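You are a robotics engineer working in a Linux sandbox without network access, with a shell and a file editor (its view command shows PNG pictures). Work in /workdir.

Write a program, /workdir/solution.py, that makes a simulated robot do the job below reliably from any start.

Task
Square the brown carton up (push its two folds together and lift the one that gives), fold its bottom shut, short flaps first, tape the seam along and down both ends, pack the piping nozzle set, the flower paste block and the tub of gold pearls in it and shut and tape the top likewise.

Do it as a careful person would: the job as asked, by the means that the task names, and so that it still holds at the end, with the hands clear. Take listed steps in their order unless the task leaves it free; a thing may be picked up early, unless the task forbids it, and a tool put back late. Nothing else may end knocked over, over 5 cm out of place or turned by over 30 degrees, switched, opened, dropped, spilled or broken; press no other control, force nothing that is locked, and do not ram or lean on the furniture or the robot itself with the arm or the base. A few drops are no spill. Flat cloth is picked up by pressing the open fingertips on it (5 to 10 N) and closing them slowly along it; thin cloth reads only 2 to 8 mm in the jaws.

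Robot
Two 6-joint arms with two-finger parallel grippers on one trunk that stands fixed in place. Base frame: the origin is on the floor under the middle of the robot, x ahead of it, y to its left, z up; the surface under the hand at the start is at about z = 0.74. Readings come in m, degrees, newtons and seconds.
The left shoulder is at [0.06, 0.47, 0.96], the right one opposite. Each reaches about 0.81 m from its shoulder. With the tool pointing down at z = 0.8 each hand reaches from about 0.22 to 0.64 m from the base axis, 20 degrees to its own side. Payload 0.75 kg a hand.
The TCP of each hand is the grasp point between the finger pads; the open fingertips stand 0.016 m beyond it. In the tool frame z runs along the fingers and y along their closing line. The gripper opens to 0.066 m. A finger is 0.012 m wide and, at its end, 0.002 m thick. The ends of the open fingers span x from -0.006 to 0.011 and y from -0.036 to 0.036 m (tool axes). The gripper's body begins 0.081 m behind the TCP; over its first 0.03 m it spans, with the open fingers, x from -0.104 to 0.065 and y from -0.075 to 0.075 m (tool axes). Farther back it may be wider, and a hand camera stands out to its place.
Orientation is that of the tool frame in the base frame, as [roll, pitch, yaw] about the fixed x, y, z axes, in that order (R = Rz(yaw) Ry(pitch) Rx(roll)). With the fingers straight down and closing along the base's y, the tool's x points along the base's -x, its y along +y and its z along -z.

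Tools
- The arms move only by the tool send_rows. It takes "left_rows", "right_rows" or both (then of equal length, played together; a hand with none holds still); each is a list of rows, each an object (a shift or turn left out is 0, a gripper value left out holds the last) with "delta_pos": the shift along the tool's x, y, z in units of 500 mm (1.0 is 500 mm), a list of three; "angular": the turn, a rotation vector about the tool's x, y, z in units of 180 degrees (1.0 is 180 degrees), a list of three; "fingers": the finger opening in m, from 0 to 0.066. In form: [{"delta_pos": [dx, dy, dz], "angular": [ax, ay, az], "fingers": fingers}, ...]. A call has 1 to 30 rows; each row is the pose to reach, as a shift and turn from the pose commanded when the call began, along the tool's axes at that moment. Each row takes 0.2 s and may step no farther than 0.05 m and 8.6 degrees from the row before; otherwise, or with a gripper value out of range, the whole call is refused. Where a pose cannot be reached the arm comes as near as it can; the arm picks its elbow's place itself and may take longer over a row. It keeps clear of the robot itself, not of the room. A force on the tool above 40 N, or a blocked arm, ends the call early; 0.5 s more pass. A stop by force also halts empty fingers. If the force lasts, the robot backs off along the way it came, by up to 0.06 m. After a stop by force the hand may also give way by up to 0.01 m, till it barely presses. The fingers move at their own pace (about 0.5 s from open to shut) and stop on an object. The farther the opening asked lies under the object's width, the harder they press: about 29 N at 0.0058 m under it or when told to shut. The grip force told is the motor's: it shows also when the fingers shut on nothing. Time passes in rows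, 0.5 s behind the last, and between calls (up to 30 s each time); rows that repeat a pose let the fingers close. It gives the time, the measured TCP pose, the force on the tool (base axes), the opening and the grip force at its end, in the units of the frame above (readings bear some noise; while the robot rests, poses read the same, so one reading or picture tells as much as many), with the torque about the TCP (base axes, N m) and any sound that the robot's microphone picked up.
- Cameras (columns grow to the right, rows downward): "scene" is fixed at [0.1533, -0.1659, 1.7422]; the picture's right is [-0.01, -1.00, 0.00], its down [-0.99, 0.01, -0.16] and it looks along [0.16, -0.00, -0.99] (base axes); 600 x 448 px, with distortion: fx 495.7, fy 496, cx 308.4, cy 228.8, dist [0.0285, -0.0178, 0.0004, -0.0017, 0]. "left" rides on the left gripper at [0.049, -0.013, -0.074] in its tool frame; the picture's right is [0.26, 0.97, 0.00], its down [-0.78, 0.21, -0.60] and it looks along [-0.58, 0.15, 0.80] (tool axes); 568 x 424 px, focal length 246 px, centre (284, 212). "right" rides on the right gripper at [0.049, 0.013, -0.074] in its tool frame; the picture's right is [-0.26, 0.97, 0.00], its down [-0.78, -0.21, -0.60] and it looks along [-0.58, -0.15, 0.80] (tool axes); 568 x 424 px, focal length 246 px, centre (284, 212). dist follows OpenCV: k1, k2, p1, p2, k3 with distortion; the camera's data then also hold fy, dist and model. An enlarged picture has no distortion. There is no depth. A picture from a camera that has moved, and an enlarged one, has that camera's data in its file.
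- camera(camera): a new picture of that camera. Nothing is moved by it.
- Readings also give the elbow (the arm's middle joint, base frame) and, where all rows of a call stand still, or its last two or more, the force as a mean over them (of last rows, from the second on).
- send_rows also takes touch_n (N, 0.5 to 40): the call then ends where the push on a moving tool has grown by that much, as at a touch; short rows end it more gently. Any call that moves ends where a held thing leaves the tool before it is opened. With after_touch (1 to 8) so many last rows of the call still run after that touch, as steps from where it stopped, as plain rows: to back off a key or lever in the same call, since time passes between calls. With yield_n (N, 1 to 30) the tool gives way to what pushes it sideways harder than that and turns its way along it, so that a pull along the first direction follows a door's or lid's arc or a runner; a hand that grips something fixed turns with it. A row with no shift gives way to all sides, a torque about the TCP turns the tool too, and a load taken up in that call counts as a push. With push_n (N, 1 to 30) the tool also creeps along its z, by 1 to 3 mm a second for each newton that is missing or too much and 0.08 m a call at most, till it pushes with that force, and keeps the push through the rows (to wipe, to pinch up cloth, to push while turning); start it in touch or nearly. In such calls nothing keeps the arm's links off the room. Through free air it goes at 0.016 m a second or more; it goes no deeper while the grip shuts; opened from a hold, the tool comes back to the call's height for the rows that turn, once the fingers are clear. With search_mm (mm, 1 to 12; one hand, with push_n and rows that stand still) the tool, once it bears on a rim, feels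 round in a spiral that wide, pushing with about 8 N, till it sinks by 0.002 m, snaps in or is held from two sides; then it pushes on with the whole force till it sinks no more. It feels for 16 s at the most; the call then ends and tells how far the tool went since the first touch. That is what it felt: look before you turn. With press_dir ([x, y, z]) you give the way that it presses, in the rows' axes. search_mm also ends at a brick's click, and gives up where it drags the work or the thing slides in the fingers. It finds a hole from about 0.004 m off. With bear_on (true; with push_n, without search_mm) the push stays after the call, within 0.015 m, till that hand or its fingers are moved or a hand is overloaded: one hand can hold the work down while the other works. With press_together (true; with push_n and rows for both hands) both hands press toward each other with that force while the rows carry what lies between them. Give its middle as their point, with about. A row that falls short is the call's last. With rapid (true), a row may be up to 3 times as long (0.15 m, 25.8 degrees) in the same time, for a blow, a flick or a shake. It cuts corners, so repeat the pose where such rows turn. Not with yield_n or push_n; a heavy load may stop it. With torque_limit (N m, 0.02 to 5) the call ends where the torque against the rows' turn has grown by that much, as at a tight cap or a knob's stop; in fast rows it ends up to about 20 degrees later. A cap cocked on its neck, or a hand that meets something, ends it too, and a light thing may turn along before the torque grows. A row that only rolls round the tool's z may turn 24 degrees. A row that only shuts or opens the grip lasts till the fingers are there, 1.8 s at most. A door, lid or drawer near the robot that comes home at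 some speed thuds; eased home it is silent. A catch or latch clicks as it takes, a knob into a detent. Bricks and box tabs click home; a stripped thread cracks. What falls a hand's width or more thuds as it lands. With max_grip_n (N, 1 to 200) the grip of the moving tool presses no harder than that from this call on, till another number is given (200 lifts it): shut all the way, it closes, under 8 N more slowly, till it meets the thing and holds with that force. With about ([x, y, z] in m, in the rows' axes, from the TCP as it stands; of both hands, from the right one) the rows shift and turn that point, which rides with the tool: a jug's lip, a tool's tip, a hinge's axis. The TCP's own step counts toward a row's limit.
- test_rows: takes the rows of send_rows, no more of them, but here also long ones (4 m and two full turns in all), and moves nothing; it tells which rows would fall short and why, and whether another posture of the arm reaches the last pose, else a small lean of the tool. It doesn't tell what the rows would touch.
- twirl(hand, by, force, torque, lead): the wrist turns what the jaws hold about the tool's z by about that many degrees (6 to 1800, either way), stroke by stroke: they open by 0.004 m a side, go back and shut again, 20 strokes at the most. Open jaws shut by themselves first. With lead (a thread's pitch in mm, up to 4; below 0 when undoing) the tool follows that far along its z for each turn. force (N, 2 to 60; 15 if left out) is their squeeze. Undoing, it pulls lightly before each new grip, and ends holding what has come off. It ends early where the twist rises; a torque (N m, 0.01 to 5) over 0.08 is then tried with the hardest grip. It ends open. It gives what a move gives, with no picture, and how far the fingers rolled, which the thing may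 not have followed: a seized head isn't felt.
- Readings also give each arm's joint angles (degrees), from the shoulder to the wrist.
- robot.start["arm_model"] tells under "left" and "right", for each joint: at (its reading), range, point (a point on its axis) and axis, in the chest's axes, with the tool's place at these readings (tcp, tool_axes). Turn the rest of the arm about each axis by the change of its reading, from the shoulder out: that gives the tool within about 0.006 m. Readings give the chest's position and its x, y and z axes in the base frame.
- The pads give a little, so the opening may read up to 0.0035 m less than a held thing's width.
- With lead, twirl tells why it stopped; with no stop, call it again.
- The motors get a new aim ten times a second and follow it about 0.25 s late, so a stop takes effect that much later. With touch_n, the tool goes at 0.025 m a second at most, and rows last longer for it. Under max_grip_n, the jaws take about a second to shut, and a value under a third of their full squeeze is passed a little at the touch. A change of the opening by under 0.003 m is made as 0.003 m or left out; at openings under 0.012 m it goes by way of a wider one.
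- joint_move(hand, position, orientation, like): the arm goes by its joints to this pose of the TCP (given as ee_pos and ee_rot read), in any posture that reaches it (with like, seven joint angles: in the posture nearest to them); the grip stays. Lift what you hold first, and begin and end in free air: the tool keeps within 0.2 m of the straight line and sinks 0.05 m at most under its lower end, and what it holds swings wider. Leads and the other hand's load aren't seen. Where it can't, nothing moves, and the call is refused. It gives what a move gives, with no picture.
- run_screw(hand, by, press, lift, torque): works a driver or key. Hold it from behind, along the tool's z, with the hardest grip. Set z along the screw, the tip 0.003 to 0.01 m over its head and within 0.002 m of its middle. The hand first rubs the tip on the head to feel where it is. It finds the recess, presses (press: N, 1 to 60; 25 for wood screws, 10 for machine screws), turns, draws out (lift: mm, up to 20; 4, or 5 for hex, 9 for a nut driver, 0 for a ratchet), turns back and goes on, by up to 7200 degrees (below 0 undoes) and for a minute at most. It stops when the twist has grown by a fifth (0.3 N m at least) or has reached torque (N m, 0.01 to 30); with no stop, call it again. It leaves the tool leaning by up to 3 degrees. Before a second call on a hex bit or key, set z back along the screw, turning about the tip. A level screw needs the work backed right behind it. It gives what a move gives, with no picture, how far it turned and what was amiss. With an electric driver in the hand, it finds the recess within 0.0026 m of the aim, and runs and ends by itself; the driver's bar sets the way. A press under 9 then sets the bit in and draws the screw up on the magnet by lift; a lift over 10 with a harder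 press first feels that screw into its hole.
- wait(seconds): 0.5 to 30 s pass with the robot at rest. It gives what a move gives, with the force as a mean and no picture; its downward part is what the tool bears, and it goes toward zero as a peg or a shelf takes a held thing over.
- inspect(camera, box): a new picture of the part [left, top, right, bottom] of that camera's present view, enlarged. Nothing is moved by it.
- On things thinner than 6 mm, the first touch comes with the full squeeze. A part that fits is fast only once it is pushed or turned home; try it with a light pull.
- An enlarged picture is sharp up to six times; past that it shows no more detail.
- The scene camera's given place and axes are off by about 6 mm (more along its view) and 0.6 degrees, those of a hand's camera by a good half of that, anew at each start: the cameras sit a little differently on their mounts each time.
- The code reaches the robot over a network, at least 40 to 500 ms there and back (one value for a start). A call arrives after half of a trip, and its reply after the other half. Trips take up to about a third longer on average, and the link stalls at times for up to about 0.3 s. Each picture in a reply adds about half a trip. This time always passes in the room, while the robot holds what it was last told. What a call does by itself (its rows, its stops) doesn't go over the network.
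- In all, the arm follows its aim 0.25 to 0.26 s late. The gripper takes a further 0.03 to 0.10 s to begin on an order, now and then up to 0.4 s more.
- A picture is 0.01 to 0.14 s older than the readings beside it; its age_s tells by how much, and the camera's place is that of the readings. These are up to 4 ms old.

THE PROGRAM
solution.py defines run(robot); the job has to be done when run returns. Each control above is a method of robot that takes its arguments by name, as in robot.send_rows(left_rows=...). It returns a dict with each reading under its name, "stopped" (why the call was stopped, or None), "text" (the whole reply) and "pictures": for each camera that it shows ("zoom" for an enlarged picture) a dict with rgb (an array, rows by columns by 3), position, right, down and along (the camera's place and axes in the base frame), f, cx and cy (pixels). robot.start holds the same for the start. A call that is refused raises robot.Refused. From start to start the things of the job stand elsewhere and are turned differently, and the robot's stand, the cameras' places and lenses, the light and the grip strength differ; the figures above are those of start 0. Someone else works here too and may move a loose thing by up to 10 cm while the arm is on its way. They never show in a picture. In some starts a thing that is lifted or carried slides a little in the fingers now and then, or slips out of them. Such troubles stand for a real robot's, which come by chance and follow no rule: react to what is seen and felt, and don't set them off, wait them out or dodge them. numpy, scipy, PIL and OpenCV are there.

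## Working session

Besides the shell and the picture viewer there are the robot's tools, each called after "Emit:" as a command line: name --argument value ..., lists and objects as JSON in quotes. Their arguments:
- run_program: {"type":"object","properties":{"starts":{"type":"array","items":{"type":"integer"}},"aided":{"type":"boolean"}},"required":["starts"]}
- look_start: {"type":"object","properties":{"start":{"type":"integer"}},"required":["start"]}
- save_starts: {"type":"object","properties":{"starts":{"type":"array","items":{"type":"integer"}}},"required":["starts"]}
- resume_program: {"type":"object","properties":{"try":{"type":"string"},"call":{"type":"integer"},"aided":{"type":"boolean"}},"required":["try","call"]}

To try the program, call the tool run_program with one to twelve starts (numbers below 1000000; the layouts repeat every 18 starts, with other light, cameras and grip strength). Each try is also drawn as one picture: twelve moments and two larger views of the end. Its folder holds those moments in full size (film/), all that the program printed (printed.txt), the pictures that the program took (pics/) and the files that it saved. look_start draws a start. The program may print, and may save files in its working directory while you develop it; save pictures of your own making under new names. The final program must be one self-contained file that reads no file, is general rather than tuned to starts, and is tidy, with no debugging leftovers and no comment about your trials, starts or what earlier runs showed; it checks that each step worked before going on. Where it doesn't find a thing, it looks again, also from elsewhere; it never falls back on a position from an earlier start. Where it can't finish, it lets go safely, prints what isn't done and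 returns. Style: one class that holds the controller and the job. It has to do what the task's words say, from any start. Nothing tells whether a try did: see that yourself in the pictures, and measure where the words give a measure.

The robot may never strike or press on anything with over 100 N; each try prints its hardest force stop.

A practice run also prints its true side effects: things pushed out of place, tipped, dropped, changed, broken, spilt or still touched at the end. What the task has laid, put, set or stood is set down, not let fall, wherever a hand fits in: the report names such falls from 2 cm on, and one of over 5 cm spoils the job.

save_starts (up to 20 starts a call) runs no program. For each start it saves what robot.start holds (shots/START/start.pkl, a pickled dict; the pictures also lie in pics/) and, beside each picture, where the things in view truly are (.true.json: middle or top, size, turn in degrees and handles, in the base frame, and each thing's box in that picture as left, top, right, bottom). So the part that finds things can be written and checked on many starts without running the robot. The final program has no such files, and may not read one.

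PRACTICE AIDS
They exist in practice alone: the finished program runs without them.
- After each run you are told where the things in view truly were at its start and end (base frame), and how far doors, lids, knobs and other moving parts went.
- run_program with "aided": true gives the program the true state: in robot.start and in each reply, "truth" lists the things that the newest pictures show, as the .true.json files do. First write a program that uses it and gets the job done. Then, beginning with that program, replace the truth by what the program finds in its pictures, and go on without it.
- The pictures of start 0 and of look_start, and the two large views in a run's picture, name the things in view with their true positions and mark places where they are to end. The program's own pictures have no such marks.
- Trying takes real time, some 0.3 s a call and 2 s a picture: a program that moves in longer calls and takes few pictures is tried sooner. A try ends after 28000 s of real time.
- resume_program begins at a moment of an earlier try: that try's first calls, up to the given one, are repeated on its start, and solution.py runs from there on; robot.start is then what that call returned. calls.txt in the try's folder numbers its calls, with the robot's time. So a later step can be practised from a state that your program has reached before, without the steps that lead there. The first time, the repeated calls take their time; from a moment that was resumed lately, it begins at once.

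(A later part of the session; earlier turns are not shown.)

```bash
cd /workdir; cat src/c_ctrl.py
```

```text
class Setback(Exception):
    """A step did not come out as it should."""


class CartonJob:
    def __init__(self, robot):
        self.robot = robot
        self.now = robot.start
        self.errors = {"scene": np.zeros(6), "left": np.zeros(12), "right": np.zeros(12)}
        self.scene = view_of(robot.start["pictures"]["scene"]) if "scene" in robot.start.get("pictures", {}) else None
        self.sent = {h: self.read_pose(h) for h in HANDS}   # the pose last commanded
        self.want = {h: Goal(*self.pose(h)) for h in HANDS}  # the state last aimed at
        self.model = {h: self.joints(h) for h in HANDS}     # its joint angles
        self.drag = {h: np.zeros(6) for h in HANDS}         # which way each joint last moved
        self.trim = {h: np.zeros(6) for h in HANDS}
        self.load = {h: (0.0, ZERO) for h in HANDS}         # weight carried and its centre (tool axes)
        self.heard = ""
        self.way_down = None                                # stations by which what is carried can be set down again
        self.places = {}                                    # where the things lie: x, y, bearing
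        self.home = None                                    # where the tape gun belongs
        self.tube = None                                    # the carton while it lies: x, y, bearing, shear
        self.box = None                                     # the carton, once it stands
        self.slack = set()                                  # hands whose push a stop has undone
        self.astray = set(HANDS)                            # hands whose commanded pose is not exactly known
        self.fold_heights = cycle((0.009, 0.0072, 0.0105))  # where a fingertip tries to push the flat carton's fold

    # ------------------------------------------------------------ controller

    def call(self, name, **arguments):
        try:
            reply = getattr(self.robot, name)(**arguments)
        except self.robot.Refused as refusal:
            return {"stopped": f"refused: {refusal}"}
        if "left_ee_pos" in reply:
            self.now = reply
            self.heard += str(reply.get("heard") or "")
        return reply

    def read_pose(self, hand):
        return vec(*self.now[hand + "_ee_pos"]), Rotation.from_euler("xyz", self.now[hand + "_ee_rot"], degrees=True).as_matrix()

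    def read_joints(self, hand):
        return np.radians(np.delete(self.now[hand + "_joint angles"], 2))

    def joints(self, hand):
        return self.read_joints(hand) + self.errors[hand][:6]

    def pose(self, hand):
        return forward(hand, self.joints(hand))[:2]

    def tip(self, hand):
        """Where the point of the hand is that its goal refers to."""
        p, R = self.pose(hand)
        return p + R @ self.want[hand].at

    def opening(self, hand):
        return self.now[hand + "_opening"]

    def command(self, hand, goal, q, drag):
        """The pose to ask for so that the soft arm comes to rest at the goal and exerts its force."""
        weight, centre = self.load[hand]
        wrench = np.r_[goal.force + weight * Z, np.cross(goal.R @ goal.at, goal.force) + np.cross(goal.R @ centre, weight * Z)]
        load, own = jacobian(hand, q).T @ wrench, own_weight(hand, q)
        torque = load + SAG * own + (FRICTION + LOAD_FRICTION * np.abs(load + own)) * drag
        return forward(hand, q + torque / STIFFNESS + self.trim[hand] - self.errors[hand][:6])[:2]

    def plan(self, paths, step, turn, by_joints):
        """Cuts the hands' paths into rows of equal number: (leg, {hand: (goal, joints)})."""
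        here = {h: (self.want[h], self.model[h]) for h in paths}
        rows = []
        for leg in range(max(map(len, paths.values()))):
            ends = {h: path[min(leg, len(path) - 1)] for h, path in paths.items()}
            ways, count = {}, 1
            for h, end in ends.items():
                start, q = here[h]
                ways[h] = (start, q, turn_between(start.R, end.R), inverse(h, end.p, end.R))
                count = max(count, np.linalg.norm(end.p - start.p) / step, np.degrees(np.linalg.norm(ways[h][2])) / turn,
                            np.linalg.norm(end.force - start.force) / 2.5,
                            np.degrees(np.abs(ways[h][3] - q).max()) / turn if by_joints else 0)
            count = int(np.ceil(count - 1e-6))
            for k in np.arange(1, count + 1) / count:
                for h, end in ends.items():
                    start, q0, rotation, q1 = ways[h]
                    if by_joints:
                        q = q0 + (q1 - q0) * k
                        p, R = forward(h, q)[:2]
                    else:
                        p, R = start.p + (end.p - start.p) * k, start.R @ Rotation.from_rotvec(rotation * k).as_matrix()
                        q = inverse(h, p, R, here[h][1])
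                    here[h] = (end._replace(p=p, R=R, force=start.force + (end.force - start.force) * k), q)
                rows.append((leg, dict(here)))
        return rows

    def play(self, rows, options):
        """Sends planned rows. Returns the leg on which the robot stopped and why, or None."""
        hands, last, queue = list(rows[0][1]), dict(self.sent), []
        for leg, row in rows:
            aims = {}
            for h, (goal, q) in row.items():
                self.drag[h] = np.clip(self.drag[h] + (q - self.model[h]) / 0.004, -1, 1)
                self.want[h], self.model[h] = goal, q
                aims[h] = self.command(h, goal, q, self.drag[h])
            turns = {h: turn_between(last[h][1], aims[h][1]) for h in hands}
            parts = int(max(max(np.linalg.norm(aims[h][0] - last[h][0]) / 0.0495,
                                np.degrees(np.linalg.norm(turns[h])) / 8.5) for h in hands)) + 1
            for k in np.arange(1, parts + 1) / parts:
                queue.append((leg, {h: (last[h][0] + (aims[h][0] - last[h][0]) * k,
                                        last[h][1] @ Rotation.from_rotvec(turns[h] * k).as_matrix(),
                                        row[h][0].fingers) for h in hands}))
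            last.update(aims)
        self.slack -= set(hands)
        for first in range(0, len(queue), 30):
            batch, arguments = queue[first:first + 30], dict(options)
            for h in hands:
                p0, R0 = self.sent[h]
                arguments[h + "_rows"] = [
                    {"delta_pos": (R0.T @ (p - p0) / 0.5).tolist(), "angular": (turn_between(R0, R) / np.pi).tolist(),
                     **({} if fingers is None else {"fingers": float(fingers)})} for p, R, fingers in (r[h] for _, r in batch)]
                self.sent[h] = batch[-1][1][h][:2]
            why = self.call("send_rows", **arguments)["stopped"]
            if why:
                leg = min(batch, key=lambda r: sum(np.linalg.norm(r[1][h][0] - self.read_pose(h)[0]) for h in hands))[0]
                self.take_stop(hands)
                return leg, why
        return None

    def take_stop(self, moving):
        """After a stop the robot holds both hands about where they are."""
        self.astray = set(HANDS)
        for h in HANDS:
            self.sent[h] = self.read_pose(h)
            if h in moving:
                self.want[h], self.model[h] = Goal(*self.pose(h), at=self.want[h].at), self.joints(h)
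            else:
                self.slack.add(h)

    def move(self, left=None, right=None, step=0.03, turn=7.5, rest=0, by_joints=False, firm=False, **options):
        """Leads one or both hands through goals; if firm, also on after a jolt. Returns why it was stopped, or None."""
        paths = {h: [g] if isinstance(g, Goal) else list(g) for h, g in zip(HANDS, (left, right)) if g is not None}
        for h in paths if by_joints else ():
            self.trim[h] = np.zeros(6)
            if h in self.astray:
                self.tie(h, *self.sent[h], self.read_joints(h))
        for _ in range(4):
            paths.update({h: [self.want[h]._replace(fingers=None)] for h in self.slack if h not in paths})
            rows = self.plan(paths, step, turn, by_joints)
            stop = self.play(rows + rows[-1:] * rest, options)
            if stop is None:
                return None
            leg, why = stop
            if not ("left the tool" in why and not any(self.load[h][0] for h in paths) or firm and "limit" in why):
                break
            paths = {h: path[min(leg, len(path) - 1):] for h, path in paths.items()}
        return why

    def go(self, left=None, right=None, **how):
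        """A move that must not be stopped."""
        why = self.move(left, right, **how)
        if why:
            raise Setback(why.split(";")[0])

    def go_through(self, stations, **how):
        """Leads the hands through stations, each a goal by hand."""
        self.go(**{h: [s[h] for s in stations] for h in stations[0]}, **how)

    def grip(self, hand, fingers, **options):
        self.move(**{hand: self.want[hand]._replace(fingers=fingers)}, rest=3, **options)
        return self.opening(hand)

    def expect(self, holds, otherwise):
        if not holds:
            raise Setback(otherwise)

    def check_grip(self, hand, least, most, what):
        self.expect(least < self.opening(hand) < most, f"{what} is not in the jaws")

    def settle(self, *hands, within=0.002):
        """Takes out what is left of the error of hands that stand in free air."""
        off = [h for h in hands if np.linalg.norm(self.pose(h)[0] - self.want[h].p) > within]
        for h in off:
            self.trim[h] = np.clip(self.trim[h] + self.model[h] - self.joints(h), -0.012, 0.012)
            self.model[h] = self.joints(h)
        if off:
            self.move(**{h: self.want[h] for h in off}, rest=1)

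    def feel(self, way, reach, **goals):
        """Leads hands to their goals and on along a way, till each meets something. Returns how far each has got."""
        trail, got = {h: [] for h in goals}, {}
        for ahead in np.arange(0, reach, 0.0035):
            seeking = [h for h in goals if h not in got]
            self.go(**{h: shifted(goals[h], ahead * way) for h in seeking}, step=0.007 if ahead else 0.015)
            for h in seeking:
                gone = (self.tip(h) - goals[h].p - goals[h].R @ goals[h].at) @ way
                trail[h].append(vec(ahead - gone, -way @ self.now[h + "_contact_force"], self.opening(h)))
                lag, push, spread = trail[h][-1] - np.min(trail[h], 0)
                if lag > (0.002 if push > 12 else 0.0042) or self.load[h][0] and spread > 0.0008:
                    got[h] = gone
            if len(got) == len(goals):
                return got
        raise Setback("the hand meets nothing where it should")

    def tie(self, hand, p, R, q):
        """Commands a pose outright; the rows that follow then count from a known one."""
        if self.call("joint_move", hand=hand, position=p.tolist(), like=np.insert(np.degrees(q), 2, 0).tolist(),
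                     orientation=Rotation.from_matrix(R).as_euler("xyz", degrees=True).tolist())["stopped"]:
            self.take_stop([hand])
        else:
            self.sent[hand] = p, R
            self.astray.discard(hand)

    def wake(self):
        """Takes both hands out of the view."""
        for h, (p, R, *_) in REST.items():
            self.tie(h, p, R, inverse(h, p, R))
            self.want[h], self.model[h] = Goal(*self.pose(h)), self.joints(h)

    def rest(self, *hands):
        self.go(**{h: REST[h] for h in hands}, by_joints=True)

    def back_off(self, *hands):
        """Sets down what is still carried, opens the hands and takes them up and away."""
        stations, self.way_down = self.way_down, None
        if stations and any(self.load[h][0] == 0 or self.opening(h) > 0.015 for h in stations[0]):
            if any(self.pose(h)[0][2] > stations[1][h].p[2] + 0.02 for h in stations[0]):
                self.move(**{h: shifted(self.want[h], max(0.0, goal.p[2] - self.want[h].p[2]) * Z - 0.04 * outward(h, self.want[h].p))
                             for h, goal in stations[0].items()}, step=0.015, firm=True)
                self.move(**stations[0], by_joints=True, turn=5, firm=True)
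            self.move(**stations[1], step=0.02)
            self.move(**stations[2], step=0.008)
        for h in hands:
            self.load[h] = (0.0, ZERO)
        self.move(**{h: Goal(*self.pose(h)) for h in hands}, step=0.008)
        self.move(**{h: Goal(*self.pose(h), OPEN) for h in hands}, rest=3)
        self.move(**{h: shifted(self.want[h], -0.04 * self.want[h].R[:, 2]) for h in hands}, step=0.02)
        self.move(**{h: shifted(self.want[h], max(0.0, 1.03 - self.want[h].p[2]) * Z) for h in hands}, step=0.025)
        self.move(**{h: REST[h] for h in hands}, by_joints=True)

    def attempt(self, step, *arguments, tries=3, hands=HANDS):
        """Does a step, and begins it anew if it goes wrong."""
        for left_over in reversed(range(tries)):
            try:
                return step(*arguments)
            except Setback as setback:
                print(f"{step.__name__}: {setback}")
                if not left_over:
                    raise
                self.back_off(*hands)

    def snap(self, camera):
        """A new picture, with the camera where the robot believes it to be."""
        return view_of(self.call("camera", camera=camera)["pictures"][camera])

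    def snap_close(self, point, radius):
        """An enlarged picture of the scene round a point."""
        height, width = self.scene.rgb.shape[:2]
        half = np.minimum(self.scene.f[0] * radius / np.linalg.norm(point - self.scene.p) * vec(4 / 3, 1), vec(width, height) / 2 - 1)
        middle = np.clip(project(self.scene, point), half, vec(width, height) - 1 - half)
        box = np.round(np.r_[middle - half, middle + half]).astype(int).tolist()
        return view_of(self.call("inspect", camera="scene", box=box)["pictures"]["zoom"])

    def look(self, camera="scene", point=None, radius=0.2):
        """A new picture, with the camera where it truly is."""
        view = self.snap(camera) if point is None else self.snap_close(point, radius)
        if camera != "scene":
            return true_view(view, camera, self.read_joints(camera), self.errors[camera])
        view = past_base(true_view(view, camera, None, self.errors[camera]))
        return blanked(view, [solid for h in HANDS for solid in arm_solids(h, self.joints(h))])
```

```bash
cd /workdir; cat src/d_survey.py src/e_items.py src/f_square.py
```

```text
    # ------------------------------------------------------------ survey

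    def find_flat(self):
        """The flat carton as (x, y, bearing) of its front wall, and the picture that shows it best."""
        middle, turn = best_rectangle(self.look(), TABLE + 0.01, 0.36, 0.25, range(15, 150, 3))
        middle = middle + TABLE * Z
        view = self.look("scene", middle, 0.23)
        flat, _, share = fit_outline(view, flat_shape, np.r_[(middle + 0.075 * heading(turn))[:2], turn], vec(0.02, 0.02, 5), (25, 8, 3))
        self.expect(share > 0.3, "the flat carton is not seen")
        return flat, view

    def calibrate(self):
        """Learns the offsets of joints and cameras by looking at the flat carton from several sides."""
        flat, view = self.find_flat()
        middle, shots = vec(*flat[:2], TABLE + 0.005) - 0.075 * heading(flat[2]), [(view, "scene", None)]
        for h in HANDS:
            for angles in SURVEY:
                self.go(**{h: looking_at(h, middle, *angles)}, by_joints=True, rest=1)
                shots.append((self.snap(h), h, self.read_joints(h)))
            self.rest(h)
        again, _, share = fit_outline(self.look("scene", middle, 0.23), flat_shape, flat, vec(0.02, 0.02, 5), (8, 3))
        self.expect(share > 0.3 and (np.abs(again - flat) < (0.002, 0.002, 0.7)).all(), "the carton was moved during the survey")
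        errors, flat, sound = solve_errors(shots, flat)
        self.expect(sound, "the survey's pictures do not agree")
        for h in HANDS:
            self.model[h] = self.model[h] + errors[h][:6] - self.errors[h][:6]
            self.want[h] = Goal(*forward(h, self.model[h])[:2])
        self.errors = errors
        return flat

    def find_tube(self, guess):
        """The carton on its front wall, flat or opened: x, y and bearing of that wall, and the shear."""
        view = self.look("scene", vec(*guess[:2], TABLE + 0.05) - 0.04 * heading(guess[2]), 0.26)
        fits = [fit_outline(view, lying_shape, rough_place(view, lying_shape, np.r_[guess[:3], shear], range(-24, 25, 6)),
                            vec(0.02, 0.02, 5, 20), (20, 8, 3), 2.5) for shear in (10, 45, 87)]
        tube, _, self.share = max(fits, key=lambda fit: fit[2])
        if self.share < 0.45 or tube[3] < 15:
            return np.r_[self.find_flat()[0], 2]
        return tube

    def sights(self, point, radius, hands):
        """Pictures of a place: the scene camera's and, for as long as more are asked for, those of these free hands."""
        yield self.look("scene", point, radius)
        for h in hands:
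            before = self.want[h]
            self.go(**{h: looking_at(h, point + 0.15 * Z, 0, 10, 0, 0.2)}, by_joints=True, rest=1)
            view = self.look(h)
            self.go(**{h: before}, by_joints=True)
            yield view

    def find_carton(self, guess, hands=()):
        """The standing carton, near where it is expected and with its flaps about as they are believed to be."""
        for view in self.sights(guess.centre, 0.22, hands):
            box, self.share = fit_carton(view, guess)
            if self.share > 0.4:
                return box
        raise Setback("the carton is not seen")

    def confirm(self, shape, place):
        """With the hands near it, makes sure that the carton has not been moved from this place (x, y, bearing)."""
        view, spread = self.look("scene", np.vstack(shape(place)).mean(0), 0.23), vec(0.02, 0.02, 5)
        here = fit_outline(view, shape, place, spread / 8, (4,), 2.5)[2]
        other, _, there = fit_outline(view, shape, rough_place(view, shape, place, range(-24, 25, 6)), spread, (20, 8, 3), 2.5)
        self.note_confirm(other - place, here, there)
        self.expect(there < here + 0.15 or (np.abs(other - place) < (0.012, 0.012, 6)).all(), "the carton has been moved")

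    def confirm_carton(self):
        self.confirm(lambda x: self.box.moved(x).blocks(), np.r_[self.box.centre[:2], bearing(self.box.u)])

    def seek(self, name, closely=False):
        """Finds a thing anywhere: in the scene's picture unless told, else with a hand's camera from several places."""
        (hand, low, high, _, sights), leaflet = WHERE[name], None if name == LEAFLET else self.places[LEAFLET]
        place, likeness = (None, 0) if closely else find_pattern(self.look(), name, low, high, leaflet)
        if name != LEAFLET and not closely:
            view = self.look("scene", vec(*place[:2], TABLE + 0.04), 0.2 if name == GUN else 0.09)
            place, likeness = find_pattern(view, name, place[:2] - 0.03, place[:2] + 0.03, leaflet)
        for sight in sights:
            if likeness > SURE[name]:
                break
            self.go(**{hand: looking_at(hand, *sight)}, by_joints=True, rest=1)
            place, likeness = find_pattern(self.look(hand), name, low, high, leaflet)
        self.note_found("seek", name, place, likeness)
        self.expect(likeness > SURE[name], f"the {name} is not seen")
        self.places[name] = place

    def hover(self, hand, name, above):
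        """Takes the hand over a thing, where above(place) is its goal, till its camera shows the thing there."""
        for _ in range(4):
            before = self.places[name]
            self.go(**{hand: above(before)}, by_joints=True, rest=1)
            self.settle(hand)
            place, likeness = find_pattern(self.look(hand), name, before[:2] - 0.11, before[:2] + 0.11, self.places[LEAFLET])
            self.note_found("hover", name, place, likeness)
            moved, turned = np.linalg.norm((place - before)[:2]), 0 if name == TUB else abs(wrap(place[2] - before[2], 180))
            if likeness > SURE[name] or likeness > SURE[name] / 2 and moved < 0.012 and turned < 6:
                self.places[name] = place
                if moved < 0.02 and turned < 15:
                    return place
            else:
                self.go(**{hand: shifted(self.want[hand], 0.08 * Z)})
                self.rest(hand)
                self.seek(name)
                if np.linalg.norm((self.places[name] - before)[:2]) < 0.008:
                    self.go(**{hand: above(self.places[name])}, by_joints=True, rest=1)
                    return self.places[name]
        raise Setback(f"the {name} does not stay in its place")

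    # ------------------------------------------------------------ the three things

    def check_item(self, name):
        self.check_grip("left", ITEMS[name][1] - 0.007, ITEMS[name][1] + 0.005, f"the {name}")

    def pick(self, name, grasp):
        """Takes a thing up, a little way; grasp(place) is the hand's goal on it. Returns that goal."""
        def above(place):
            hold = grasp(place)
            return shifted(hold, 0.03 * Z - 0.05 * hold.R[:, 2])

        hold = grasp(self.hover("left", name, above))
        self.go(left=[shifted(hold, 0.03 * Z), hold], step=0.012)
        self.grip("left", 0.0)
        self.check_item(name)
        self.load["left"], hold = (ITEMS[name][3], ZERO), hold._replace(fingers=None)
        self.way_down = [{"left": shifted(hold, up * Z)} for up in (0.2, 0.02, 0)]
        self.go(left=shifted(hold, 0.02 * Z), step=0.007, rest=2)
        self.check_item(name)
        return hold

    def release(self, name):
        self.check_item(name)
        self.load["left"], self.way_down = (0.0, ZERO), None
        self.grip("left", OPEN)

    def park(self, name):
        """Sets a thing aside on a free place, its length along y."""
        def grasp_at(point, along, lean, tilt=0):
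            return Goal(point, axes(-Z, along) @ spin(Y, lean) @ spin(X, tilt), OPEN)

        def grasps(place):
            ways = [heading(place[2] + a) for a in range(0, 360, 30 if name == TUB else 180)]
            options = []
            for along, lean, tilt, raised in product(ways, (0, 12, -12, 25, -25, 35, -35, 43, -43), (0, 7, -7, 12, -12), (0, 0.005)):
                hold = grasp_at(vec(*place[:2], height + raised), along, lean, tilt)
                if workable("left", hold, 0.008):
                    for way in (Y, -Y):
                        down = grasp_at(vec(*free, height + raised), way, lean)._replace(fingers=None)
                        roll = inverse("left", *hold[:2])[5], inverse("left", *down[:2])[5]
                        if workable("left", down):
                            options.append((abs(lean) / 12 + abs(tilt) / 4 + raised / 0.004 + abs(roll[0] - roll[1]) / 2 + abs(roll[0]) / 4, hold, down))
            if not options:
                self.seek(name, closely=True)
                raise Setback(f"the {name} is out of reach")
            return min(options, key=lambda o: o[0])[1:]

        height, others = TABLE + ITEMS[name][2] - 0.002, [self.places[other][:2] for other in ITEMS if other != name]
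        free = max(self.parking, key=lambda spot: min(0.085, *(np.linalg.norm(spot - other) for other in others)))
        hold = self.pick(name, lambda place: grasps(place)[0])
        down = grasps(self.places[name])[1]
        self.go(left=shifted(hold, 0.08 * Z), step=0.02)
        self.go(left=shifted(down, 0.08 * Z), by_joints=True, step=0.025)
        self.go(left=shifted(down, 0.02 * Z), step=0.02)
        self.go(left=shifted(down, -0.002 * Z), step=0.008)
        self.release(name)
        self.places[name] = np.r_[free, 90]
        self.go(left=shifted(down, 0.1 * Z))

    def pack(self, name, side):
        """Sets a thing down in the carton: in the middle (side 0), or towards one end, tilted to keep the gripper off that wall."""
        _, width, height, _ = ITEMS[name]
        grasp = Goal(vec(-0.012 * abs(side), 0, height - 0.002), axes(-Z, X) @ spin(Y, -22))

        def hand(foot, R, fingers=None):
            return Goal(foot + R @ grasp.p, R @ grasp.R, fingers)

        def on_table(place):
            return hand(vec(*place[:2], TABLE), spin(Z, 90 if name == TUB else place[2] % 180), OPEN)

        def handy(place):
            return workable("left", on_table(place)) and (name == TUB or abs(place[2] % 180 - 90) < 40)

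        def checked(place):
            self.expect(handy(place), f"the {name} lies awkwardly")
            return on_table(place)

        def inside(up, share):
            R, edge = spin(box.v, 24 * side * share) @ axes(Z, box.v), side * width / 2
            pivot = box.at(0.062 * side * share - edge, -0.018 if side else -0.03, up - LONG_HINGE + CARD)
            return hand(pivot + R @ (edge * Y), R)

        if not handy(self.places[name]):
            self.park(name)
        box = self.view_carton("left")
        hold = self.pick(name, checked)
        self.go(left=shifted(hold, 0.2 * Z), step=0.02)
        self.confirm_carton()
        self.check_item(name)
        way_in = [shifted(inside(0.2, 0), 0.01 * box.v), inside(0.12, 0), inside(0.07, 0.1), inside(0.035, 0.65), inside(0.012, 1)]
        self.go(left=way_in[0], step=0.025, rest=1)
        self.settle("left")
        self.go(left=way_in[1:], step=0.012, turn=4, rest=1)
        self.go(left=inside(-0.001, 1), step=0.005)
        self.release(name)
        self.go(left=way_in[::-1], step=0.018)

    # ------------------------------------------------------------ squaring up

    def press_on_flat(self, hand, flat, spot, up=0.0, force=0.0):
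        """Shut fingertips on a spot of the flat carton, leaning no more than the arm's reach asks."""
        u = heading(flat[2])
        point = vec(*flat[:2], TABLE + 0.008 + up) + spot[0] * u + spot[1] * np.cross(u, Z)
        way = outward(hand, point)
        tilt = np.degrees(np.arcsin(np.clip((np.linalg.norm(level(point - shoulder(hand))) - 0.5) / 0.22, 0, 0.67)))
        return tip_goal(point, leaning(-way, tilt, SIDE[hand] * np.cross(way, Z)), 0.0, -force * Z)

    def slide_flat(self, flat, target):
        """Draws the flat carton to the target under the fingertips; with one hand if the other cannot reach it."""
        spots = {}
        for h, along in (("left", 0.07), ("right", -0.18)):
            for across in (0, 0.045, -0.045, 0.09, -0.09):
                if h not in spots and all(workable(h, self.press_on_flat(h, x, (along, across)), reach=0.565) for x in (flat, target)):
                    spots[h] = along, across
        if len(spots) < 2:
            spots, target = {"right": (-0.075, 0.0)}, np.r_[flat[:2] + 0.08 * unit(target[:2] - flat[:2]), flat[2]]

        def presses(x, up, force):
            return {h: self.press_on_flat(h, x, spot, up + level_of[h], force) for h, spot in spots.items()}

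        level_of = dict.fromkeys(spots, 0.0)
        self.go(**presses(flat, 0.1, 0), by_joints=True)
        self.confirm(flat_shape, flat[:3])
        self.go(**presses(flat, 0.025, 0))
        level_of = {h: 0.01 - gone for h, gone in self.feel(-Z, 0.035, **presses(flat, 0.01, 0)).items()}
        start, end = (x[:2] - 0.075 * heading(x[2])[:2] for x in (flat, target))
        way = []
        for k in np.linspace(0, 1, 7):
            turn = flat[2] + (target[2] - flat[2]) * k * k
            way.append(presses(np.r_[start + (end - start) * min(1, 1.5 * k) + 0.075 * heading(turn)[:2], turn], 0, 6))
        self.go_through(way, step=0.012, turn=4)
        self.go_through([presses(target, 0.005, 0), presses(target, 0.1, 0)])

    def square(self, lying):
        """Pushes the two folds together, lifts the right one, and bends the tube on so that it springs back square."""
        u, shear = heading(lying[2]), lying[3]
        v, left_fold = np.cross(u, Z), vec(*lying[:2], TABLE) + HALF_LENGTH * u

        def stop(push, gap=0.004, up=0.0, down=6.0):
            return tip_goal(left_fold + gap * u + up * Z, leaning(u, 42, -v), 0.0, -push * u - down * Z, TIP + 0.002 * Y)

        def lifter(angle, force=ZERO, gap=0.0, up=0.0):
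            fold = left_fold + 2 * HALF_WIDTH * (sind(angle) * Z - cosd(angle) * u) - 2 * HALF_LENGTH * u
            up += np.interp(angle, (15, 70), (height - 2 * HALF_WIDTH * sind(2), -0.007))
            return tip_goal(fold - (CARD * sind(angle) + gap) * u + up * Z, leaning(-u, 13, -v), OPEN, force, TIP - OPEN / 2 * Y)

        def pushing(angle, push, down=3.0):
            diagonal = unit((HALF_LENGTH + HALF_WIDTH * cosd(angle)) * u - HALF_WIDTH * sind(angle) * Z)
            return {"left": stop(push, down=down), "right": lifter(angle, push * diagonal, up=floor)}

        def span():
            return np.linalg.norm(self.tip("left") - self.tip("right"))

        height = next(self.fold_heights)
        self.go(stop(0, 0.014, 0.1, 0), lifter(shear, gap=0.018, up=0.1), by_joints=True)
        self.go(stop(0, 0.014, 0.05, 0), lifter(shear, gap=0.018, up=0.04))
        self.confirm(lambda x: lying_shape(np.r_[x, shear]), lying[:3])
        self.feel(-Z, 0.035, left=stop(0, 0.014, 0.01, 0), **({"right": lifter(2, gap=0.018)} if shear < 8 else {}))
        floor = self.tip("right")[2] - TABLE if shear < 8 else 0.0
        left_fold = level(left_fold + ((self.tip("left") - left_fold) @ u - 0.004) * u) + self.tip("left")[2] * Z
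        floor += TABLE - left_fold[2]
        self.go(left=stop(0))
        raised = 0.0
        for gap in np.arange(0.028, -0.007, -0.0055):
            self.go(right=lifter(shear, gap=gap, up=floor + raised), step=0.006)
            raised += 0.8 * (self.want["right"].p[2] - raised - self.pose("right")[0][2])
            self.note_glide(raised, self.tip("right")[2] - left_fold[2] - floor)
        floor += raised
        if shear < 8:
            self.go(**pushing(shear, 6, 6), step=0.005, firm=True)
            flat = span()
            self.expect(flat > 0.356, "the finger slid over the fold")
            for push in (13, 19):
                self.go_through([pushing(6, 8, 5), pushing(7, push, 5), pushing(14, push), pushing(20, 9), pushing(35, 7)],
                                step=0.008, firm=True)
                self.show(push, flat)
                if span() < flat - 0.009:
                    break
            else:
                self.go(**pushing(shear, 5), step=0.01)
                self.go(stop(0, 0.02, 0.005, 0), lifter(shear, gap=0.015))
                raise Setback("the fold did not give")
        self.go_through([pushing(angle, 4) for angle in np.linspace(max(45, shear + 8), 102, 7)], step=0.014, firm=True)
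        self.go(right=lifter(104, u - 4 * Z), left=stop(0, down=0), step=0.01)
        self.go(left=[stop(0, 0.03, 0.03, 0), stop(0, 0.12, 0.16, 0)], step=0.02)
        self.go(right=[lifter(angle, 0.5 * u - 4 * Z) for angle in (112, 120, 128)] + [lifter(136, -6 * Z)], step=0.012)
        self.call("wait", seconds=12)
        self.go(right=[lifter(angle, gap=up / 2, up=up) for angle, up in ((125, 0.004), (110, 0.008), (95, 0.015), (85, 0.04), (85, 0.08))], step=0.015)

    def stand_up(self, lying, box):
        """Pinches the roof's near flap, lets the tube hang from it, and stands it on its far end."""
        u, shear = heading(lying[2]), lying[3]
        v = np.cross(u, Z)
        hinge = vec(*lying[:2], TABLE + 1.5 * CARD) + 2 * HALF_WIDTH * (sind(shear) * Z - cosd(shear) * u) - LONG_HINGE * v + 0.02 * u

        def hand(point, u, slope, fingers=None):
            return Goal(point, axes((np.cross(u, Z) * sind(slope) - Z * cosd(slope)) * cosd(22) - u * sind(22), u), fingers)

        self.go(left=hand(hinge - 0.11 * v + 0.05 * Z, u, 50, OPEN), by_joints=True)
        self.confirm(lambda x: lying_shape(np.r_[x, shear]), lying[:3])
        self.go(left=[hand(hinge - 0.1 * v + 0.012 * Z, u, 50), hand(hinge - 0.05 * v + 0.004 * Z, u, 50)], step=0.015)
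        self.go(left=hand(hinge + 0.055 * (Z * cosd(55) - v * sind(55)), u, 55, 0.0), step=0.008, rest=3)
        self.check_pinch("left")
        down = box.on_flap(BACK, 0, 0.055, 0.02)
        self.go(left=[hand(vec(max(0.31, hinge[0]), hinge[1], 1.0), u, 38), hand(vec(max(0.345, hinge[0] + 0.03), hinge[1], 1.05), u, 20),
                      hand(down + 0.06 * Z, box.u, -8)], step=0.018, turn=5)
        self.go(left=[hand(down + 0.02 * Z, box.u, -8), hand(down - 0.002 * Z, box.u, -4)], step=0.01)
        self.check_pinch("left")
        self.let_go("left")

    def square_up(self):
        """Brings the flat carton within easy reach, opens it, and stands it with its bottom end up."""
        self.rest(*HANDS)
        target = vec(max(0.325, self.depth() - 0.273), max(-0.04, self.places[GUN][1] + 0.37), 90)
        if self.box is not None:
            box, share = fit_carton(self.look("scene", self.box.centre, 0.22), self.box)
            if share > 0.55:
                self.box = box
                return
        self.tube = self.find_tube(self.tube)
        for _ in range(3):
            if self.tube[3] > 8 or (np.abs(self.tube[:3] - target) < (0.025, 0.025, 8)).all():
                break
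            self.slide_flat(self.tube[:3], target)
            self.rest(*HANDS)
            self.tube = np.r_[self.find_flat()[0], 2]
        if self.tube[3] < 78:
            self.square(self.tube)
            self.rest(*HANDS)
            self.tube = self.find_tube(self.tube)
            self.expect(self.tube[3] > 72, "the carton does not stay open")
        self.mark("tube")
        self.box = self.spot("folding").folded(BACK, -5)
        self.stand_up(self.tube, self.box)
        self.view_carton("left")
```

```bash
cd /workdir; cat src/g_flaps.py src/i_turn.py src/j_job.py src/z_run.py
```

```text
    # ------------------------------------------------------------ the flaps

    def check_pinch(self, hand):
        self.check_grip(hand, 0.0008, 0.012, "the flap")

    def pinch_pose(self, box, pinch, angle, radius=0.056, fingers=None):
        """A hand astride a flap that stands at this angle."""
        out, side = box.hinge(pinch.flap)[1], box.v if pinch.flap == LEFT else box.u
        R = axes((out * sind(angle) - Z * cosd(angle)) * cosd(pinch.lean) - side * sind(pinch.lean), np.sign(pinch.lean) * side)
        return Goal(box.on_flap(pinch.flap, angle, radius, pinch.along + (radius - 0.056) * tand(pinch.lean)), R, fingers)

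    def pinch(self, *pinches):
        def hands(radius, fingers):
            return {pinch.hand: self.pinch_pose(self.box, pinch, self.box.flaps[pinch.flap], radius, fingers) for pinch in pinches}

        self.go(**hands(0.135, 0.062), by_joints=True)
        self.confirm_carton()
        self.go(**hands(0.056, None), step=0.02)
        self.move(**hands(0.056, 0.0), rest=3)
        for pinch in pinches:
            self.check_pinch(pinch.hand)

    def let_go(self, *hands):
        """Opens pinches and draws the hands off the flaps."""
        self.move(**{h: self.want[h]._replace(fingers=0.045) for h in hands}, rest=3)
        self.go(**{h: shifted(self.want[h], -0.075 * self.want[h].R[:, 2]) for h in hands}, step=0.025)

    def view_carton(self, *hands):
        """Takes these hands out of the view, each to its own side of the carton, and finds the carton anew."""
        self.go(**{h: Goal(vec(0.26 if h == "left" else 0.34, self.box.centre[1] + 0.29 * SIDE[h], 1.07), axes(-Z, -X - SIDE[h] * Y))
                   for h in hands}, by_joints=True)
        self.box = self.find_carton(self.box, hands)
        return self.box

    def start_fold(self):
        """Bends the left short flap in by a pinch, which keeps the limp tube from shearing."""
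        box = self.view_carton(*HANDS)
        self.pinch(BEND_LEFT)
        self.go(right=[self.pinch_pose(box, BEND_LEFT, angle) for angle in (15, 30, 45, 55)], step=0.012, turn=5, rest=2)
        self.go(right=[self.pinch_pose(box, BEND_LEFT, angle) for angle in (40, 22)], step=0.015)
        self.let_go("right")
        self.box = box.folded(LEFT, 22)

    def press_flap(self, hand, box, flap, end, finger):
        """Pushes a flap down as fast as it follows, while the other hand keeps the carton in its place.
        finger(angle, off) is the pushing hand's goal. Returns the carton and the angle reached."""
        holder = "left" if hand == "right" else "right"
        (hinge, out), held, angle = box.hinge(flap), self.pose(holder)[0], box.flaps[flap]
        self.go(**{hand: [finger(angle, 0.02), finger(angle, 0.006)]}, step=0.015)
        angles, stance, brace = [], self.want[holder], ZERO
        while True:
            drift, lead = level(self.pose(holder)[0] - held), self.want[hand].p - self.pose(hand)[0]
            arm = self.tip(hand) - hinge - drift
            radius = max(0.01, np.hypot(arm @ out, arm[2]))
            angles.append(90 + wrap(np.degrees(np.arctan2(-arm @ out, arm[2]) + np.arcsin(0.0045 / radius)) - 90))
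            self.trace(angles[-1], radius, drift @ out, lead)
            stalled = np.linalg.norm(lead) > 0.02 and angles[-1] < max(angles[:-2], default=-90) + 4
            if angles[-1] > end - 1 or stalled or np.linalg.norm(self.now[hand + "_contact_force"]) > 30 or len(angles) > 20:
                return box._replace(centre=box.centre + drift), angles[-1]
            aim, pace = min(angles[-1] + 16, end + 3), np.clip(angles[-1] - angles[-2:][0], 0, 16)
            fade = max(0, cosd(angles[-1] + pace) / cosd(angles[-1])) if 25 < angles[-1] < 80 else 1
            lead, brace = lead - (1 - fade) * level(lead), fade * (brace - 0.5 * drift)
            self.go(**{hand: shifted(finger(aim, 0.0045), 0.5 * drift + lead * min(1.0, 0.045 / (np.linalg.norm(lead) + 1e-9))),
                       holder: shifted(stance, brace)}, step=0.012)

    def fold_short(self, flap):
        """While the other hand holds a long flap, pokes a short flap well past shut, so that it stays down."""
        hand, holder = ("left", "right") if flap == LEFT else ("right", "left")
        box = self.view_carton(hand)
        s, out, holding = -SIDE[hand], box.hinge(flap)[1], self.want[holder]

        def poke(angle, off):
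            radius, along, tilt, lean = (np.interp(angle, (30, 75, 115, 150), column) for column in (
                (0.06, 0.058, 0.048, 0.043), (0.048, 0.04, 0.025, 0.025), (18, 20, 10, -3), (32, 18, 14, 14)))
            R = axes(-Z - out * tand(tilt) + s * box.v * tand(lean), -s * box.v)
            return tip_goal(box.on_flap(flap, angle, radius, s * along, off), R, 0.0)

        self.go(**{hand: shifted(poke(box.flaps[flap], 0.03), 0.04 * Z)}, by_joints=True)
        angle = self.press_flap(hand, box, flap, 152, poke)[1]
        self.box = box.folded(flap, max(0.0, 0.62 * angle - 4))
        self.expect(angle > 120, "a short flap does not go in")
        self.call("wait", seconds=15)
        self.go(**{hand: [poke(angle - 30, 0.0045), poke(80, 0.006), shifted(poke(80, 0.006), 0.08 * Z)], holder: holding}, step=0.02)
        self.check_pinch(holder)

    def fold_long(self):
        """The right hand pushes the front flap down and holds it, the left the back flap; it stays astride the seam."""
        def pusher(flap, R, radii, alongs):
            """The finger draws back as the flap goes down, so that the other one passes outside the wall."""
            finger = TIP + 0.0335 * Y * np.sign(R[:, 1] @ box.v)
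            return lambda angle, off: tip_goal(
                box.on_flap(flap, angle, np.interp(angle, (35, 60), radii), np.interp(angle, (35, 80), alongs), off), R, OPEN, at=finger)

        box, holding = self.view_carton("right"), self.want["left"]
        if box.centre[2] == ON_BOTTOM:
            # The contents keep the short flaps from being bent well past shut, so a fingertip holds the left one down.
            astride = tip_goal(box.at(0.065, HALF_WIDTH + CARD - 0.0105, 0.049), leaning(box.u, 33, box.u), 0.025)
            self.grip("left", astride.fingers)
            self.go(left=[shifted(astride, 0.03 * Z), astride], step=0.01)
        front = pusher(FRONT, axes(-Z + box.v * tand(17) + box.u * tand(12), box.u), (0.06, 0.05), (0.025, -0.02))
        self.go(right=shifted(front(box.flaps[FRONT], 0.03), 0.05 * Z), by_joints=True)
        box, angle = self.press_flap("right", box, FRONT, 90, front)
        self.box = box.folded(FRONT, max(0.0, 0.6 * angle - 9))
        self.expect(angle > 80, "the front flap does not go down")
        self.go(holding._replace(fingers=OPEN), shifted(self.want["right"], 0.008 * box.v), step=0.015, rest=2)
        box, angle = self.press_flap("left", box, BACK, 90, pusher(BACK, axes(-Z - box.u * tand(30), box.u), (0.052, 0.047), (0.05, 0.05)))
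        self.box = self.box.folded(BACK, max(0.0, 0.6 * angle - 9))._replace(centre=box.centre)
        self.expect(angle > 80, "the back flap does not go down")
        self.go(right=[shifted(Goal(*self.pose("right")), by) for by in (0.05 * Z - 0.01 * box.v, 0.12 * (Z - box.u) - 0.05 * box.v)])
        self.box = box._replace(flaps=(90,) * 4)

    def press_shut(self):
        """Brings the left hand down astride the seam, on long flaps that have been folded before."""
        hold = self.hold_down(self.box, False)
        self.go(left=shifted(hold._replace(force=ZERO), 0.08 * Z), by_joints=True)
        self.go(left=[shifted(hold._replace(force=ZERO), 0.015 * Z), hold], step=0.01, rest=1)
        self.expect(self.pose("left")[0][2] < hold.p[2] + 0.012, "the long flaps do not go down")
        self.box = self.box._replace(flaps=(90,) * 4)

    def shut(self):
        """Folds the upper flaps in, the short ones first; the left hand stays on them."""
        self.view_carton(*HANDS)
        if min(self.box.flaps) > 40:
            return self.press_shut()
        if self.box.flaps[LEFT] < 70:
            if not self.box.near(self.spot("folding"), 0.035, 14):
                self.carry_open(self.spot("folding"), HOLDS, (0,))
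                self.view_carton(*HANDS)
            self.pinch(HOLD_FRONT)
            self.fold_short(LEFT)
            self.view_carton("left")
            self.pinch(HOLD_BACK)
        else:
            self.pinch(*HOLDS)
        self.carry_pinched(self.spot("closing"), HOLDS, (0,))
        self.let_go("right")
        if self.box.flaps[RIGHT] < 70:
            self.fold_short(RIGHT)
        self.fold_long()
        self.view_carton("right")
        self.go(left=self.hold_down(self.box, False)._replace(p=self.pose("left")[0]), step=0.01)

    # ------------------------------------------------------------ moving the carton

    def on_walls(self, box, height, gap=0.002, force=0.0, tilts=(0, 0), roll=0, fingers=None, swing=0):
        """Both hands' fingertips at this height on the middles of the long walls."""
        return {h: tip_goal(level(box.centre) + height * Z + s * (HALF_WIDTH + CARD + gap) * box.v,
                            spin(Z, swing) @ axes(-s * box.v * cosd(tilt) - Z * sind(tilt), spin(box.v, roll) @ box.u),
                            fingers, -s * force * box.v)
                for (h, s), tilt in zip(SIDE.items(), tilts)}

    def check_between(self):
        span = np.linalg.norm(self.tip("left") - self.tip("right"))
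        self.note_span(span)
        self.expect(span > 0.135, "the carton is not between the hands")

    def carry(self, to):
        """Takes the shut carton between the fingertips and sets it down elsewhere."""
        def hands(box, up, gap, force=0.0):
            return self.on_walls(box._replace(centre=box.at(0.012 + gap / 2, 0, 0)), box.centre[2] + up, gap, force, (42, 58),
                                 fingers=0.0, swing=np.clip(159 - bearing(box.u) % 360, 7, 32))

        box = self.box
        self.go(**hands(box, 0.1, 0.06), by_joints=True)
        self.confirm_carton()
        self.go_through([hands(box, 0.033, 0.04), hands(box, 0.033, 0.012)])
        self.go(**hands(box, 0.033, 0.002, 7), step=0.006)
        self.box = to._replace(flaps=box.flaps)
        self.go_through([hands(box, 0.048, 0.002, 7), hands(to, 0.048, 0.002, 7), hands(to, 0.031, 0.002, 7)], step=0.012, turn=4)
        self.go_through([hands(to, 0.031, 0.002), hands(to, 0.033, 0.04), hands(to, 0.06, 0.09)], step=0.015)

    def turn_over(self):
        """Lifts the carton between the fingertips, rolls it end over end and stands it on its bottom."""
        box = self.view_carton(*HANDS)
        if box.centre[2] == ON_BOTTOM:
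            return
        grasp, aloft, spot = TABLE + 0.1, TABLE + 0.178, self.spot("turning")
        landed = TABLE + (ON_FLAPS - grasp) + (ON_BOTTOM - TABLE)
        for _ in range(2):
            if box.near(spot, 0.025, 12):
                break
            self.carry(spot)
            box = self.box = self.find_carton(self.box)
        self.go(**self.on_walls(box, grasp + 0.01, 0.035, fingers=0.03), step=0.02)
        self.confirm_carton()
        self.go(**self.on_walls(box, grasp, 0.012), step=0.02)
        self.settle(*HANDS)
        self.go(**self.on_walls(box, grasp, force=8), step=0.006)
        self.check_between()
        self.go(**self.on_walls(box, aloft, force=8), step=0.015)
        self.check_between()
        self.go_through([self.on_walls(box, aloft, force=8, roll=roll) for roll in range(10, 181, 10)], turn=5)
        self.check_between()
        self.box = Carton(level(box.centre) + ON_BOTTOM * Z, box.u)
        self.go(**self.on_walls(box, landed + 0.02, 0.005, 8, (15, 15), 180), step=0.015)
        self.go(**self.on_walls(box, landed - 0.004, 0.005, 8, (15, 15), 180), step=0.006)
        self.go_through([self.on_walls(box, height, gap, 0, (tilt, tilt), 180) for height, gap, tilt in (
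            (landed - 0.002, 0.006, 15), (landed + 0.005, 0.04, 20), (landed + 0.15, 0.08, 35))], step=0.018)
        self.view_carton(*HANDS)

    def carry_pinched(self, to, pinches, angles):
        """Bends the pinched long flaps through these angles and carries the open carton by them."""
        def hands(box, angle, up=0.0):
            return {pinch.hand: shifted(self.pinch_pose(box, pinch, angle), up * Z) for pinch in pinches}

        box = self.box
        self.go_through([hands(box, angle) for angle in angles], step=0.012, turn=5)
        self.box = to._replace(flaps=box.flaps).folded(FRONT, 0.45 * angles[-1]).folded(BACK, 0.45 * angles[-1])
        self.go_through([hands(box, angles[-1], 0.014), hands(to, angles[-1], 0.014), hands(to, angles[-1])], step=0.014, turn=4)
        for h in HANDS:
            self.check_pinch(h)

    def carry_open(self, to, pinches, angles):
        self.view_carton(*HANDS)
        self.pinch(*pinches)
        self.carry_pinched(to, pinches, angles)
        self.let_go(*HANDS)

    # ------------------------------------------------------------ the job

    def depth(self):
        """How far ahead the table is free: the x of the leaflet's foot, behind the carton's right end."""
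        x, y, turn = self.places[LEAFLET]
        return x + (-0.2 - y) / tand(turn)

    def spot(self, purpose):
        """Where the carton is to stand, so that the hands and the gun have room between the base and the leaflet."""
        upright = self.box is not None and self.box.centre[2] == ON_BOTTOM
        cramped, roomy = SPOTS[purpose, upright]
        x, y, turn = cramped + np.subtract(roomy, cramped) * np.clip((self.depth() - 0.483) / 0.11, 0, 1)
        return Carton(vec(max(x, self.depth() - 0.343), y, ON_BOTTOM if upright else ON_FLAPS), heading(turn))

    def prepare(self):
        """Finds everything, and clears the middle of the table."""
        self.wake()
        self.tube = np.r_[self.attempt(self.calibrate), 2]
        for name in (LEAFLET, GUN, *ITEMS):
            self.attempt(self.seek, name, tries=2)
        self.rest(*HANDS)
        x = max(0.335, self.depth() - 0.315)
        self.parking = [vec(x + dx, y) for dx, y in ((0.18, 0.345), (0.09, 0.345), (0.17, 0.25), (0.0, 0.345), (0.08, 0.25), (0.26, 0.3))]
        for name in (PASTE, NOZZLES, TUB):
            self.attempt(self.park, name, tries=4, hands=["left"])
        self.rest("left")
        self.attempt(self.ready_gun, hands=["right"])

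    def seal_bottom(self):
        self.attempt(self.start_fold)
        self.seal()

    def fill(self):
        self.attempt(self.carry_open, self.spot("packing"), BENDS, (-15, -30, -38, -38, -30))
        self.view_carton(*HANDS)
        for name, side in ((NOZZLES, 1), (PASTE, -1), (TUB, 0)):
            self.attempt(self.pack, name, side, tries=4, hands=["left"])

    def seal_top(self):
        self.attempt(self.carry_open, self.spot("folding"), HOLDS, (-15, 0, 8, 0))
        self.seal()

    def steps(self):
        return [("clear the table", self.prepare),
                ("square the carton up", lambda: self.attempt(self.square_up, tries=5)),
                ("shut and tape its bottom", self.seal_bottom),
                ("turn it over", lambda: self.attempt(self.turn_over)),
                ("pack the three things", self.fill),
                ("shut and tape its top", self.seal_top),
                ("put the tape gun back", lambda: self.attempt(self.return_gun, hands=["right"]))]

    def run(self):
        steps = self.steps()
        for done, (_, step) in enumerate(steps):
            try:
                step()
            except Setback as setback:
                print(f"Giving up, as {setback}. Not done: {'; '.join(what for what, _ in steps[done:])}.")
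                break
        self.back_off(*HANDS)


def run(robot):
    CartonJob(robot).run()
```

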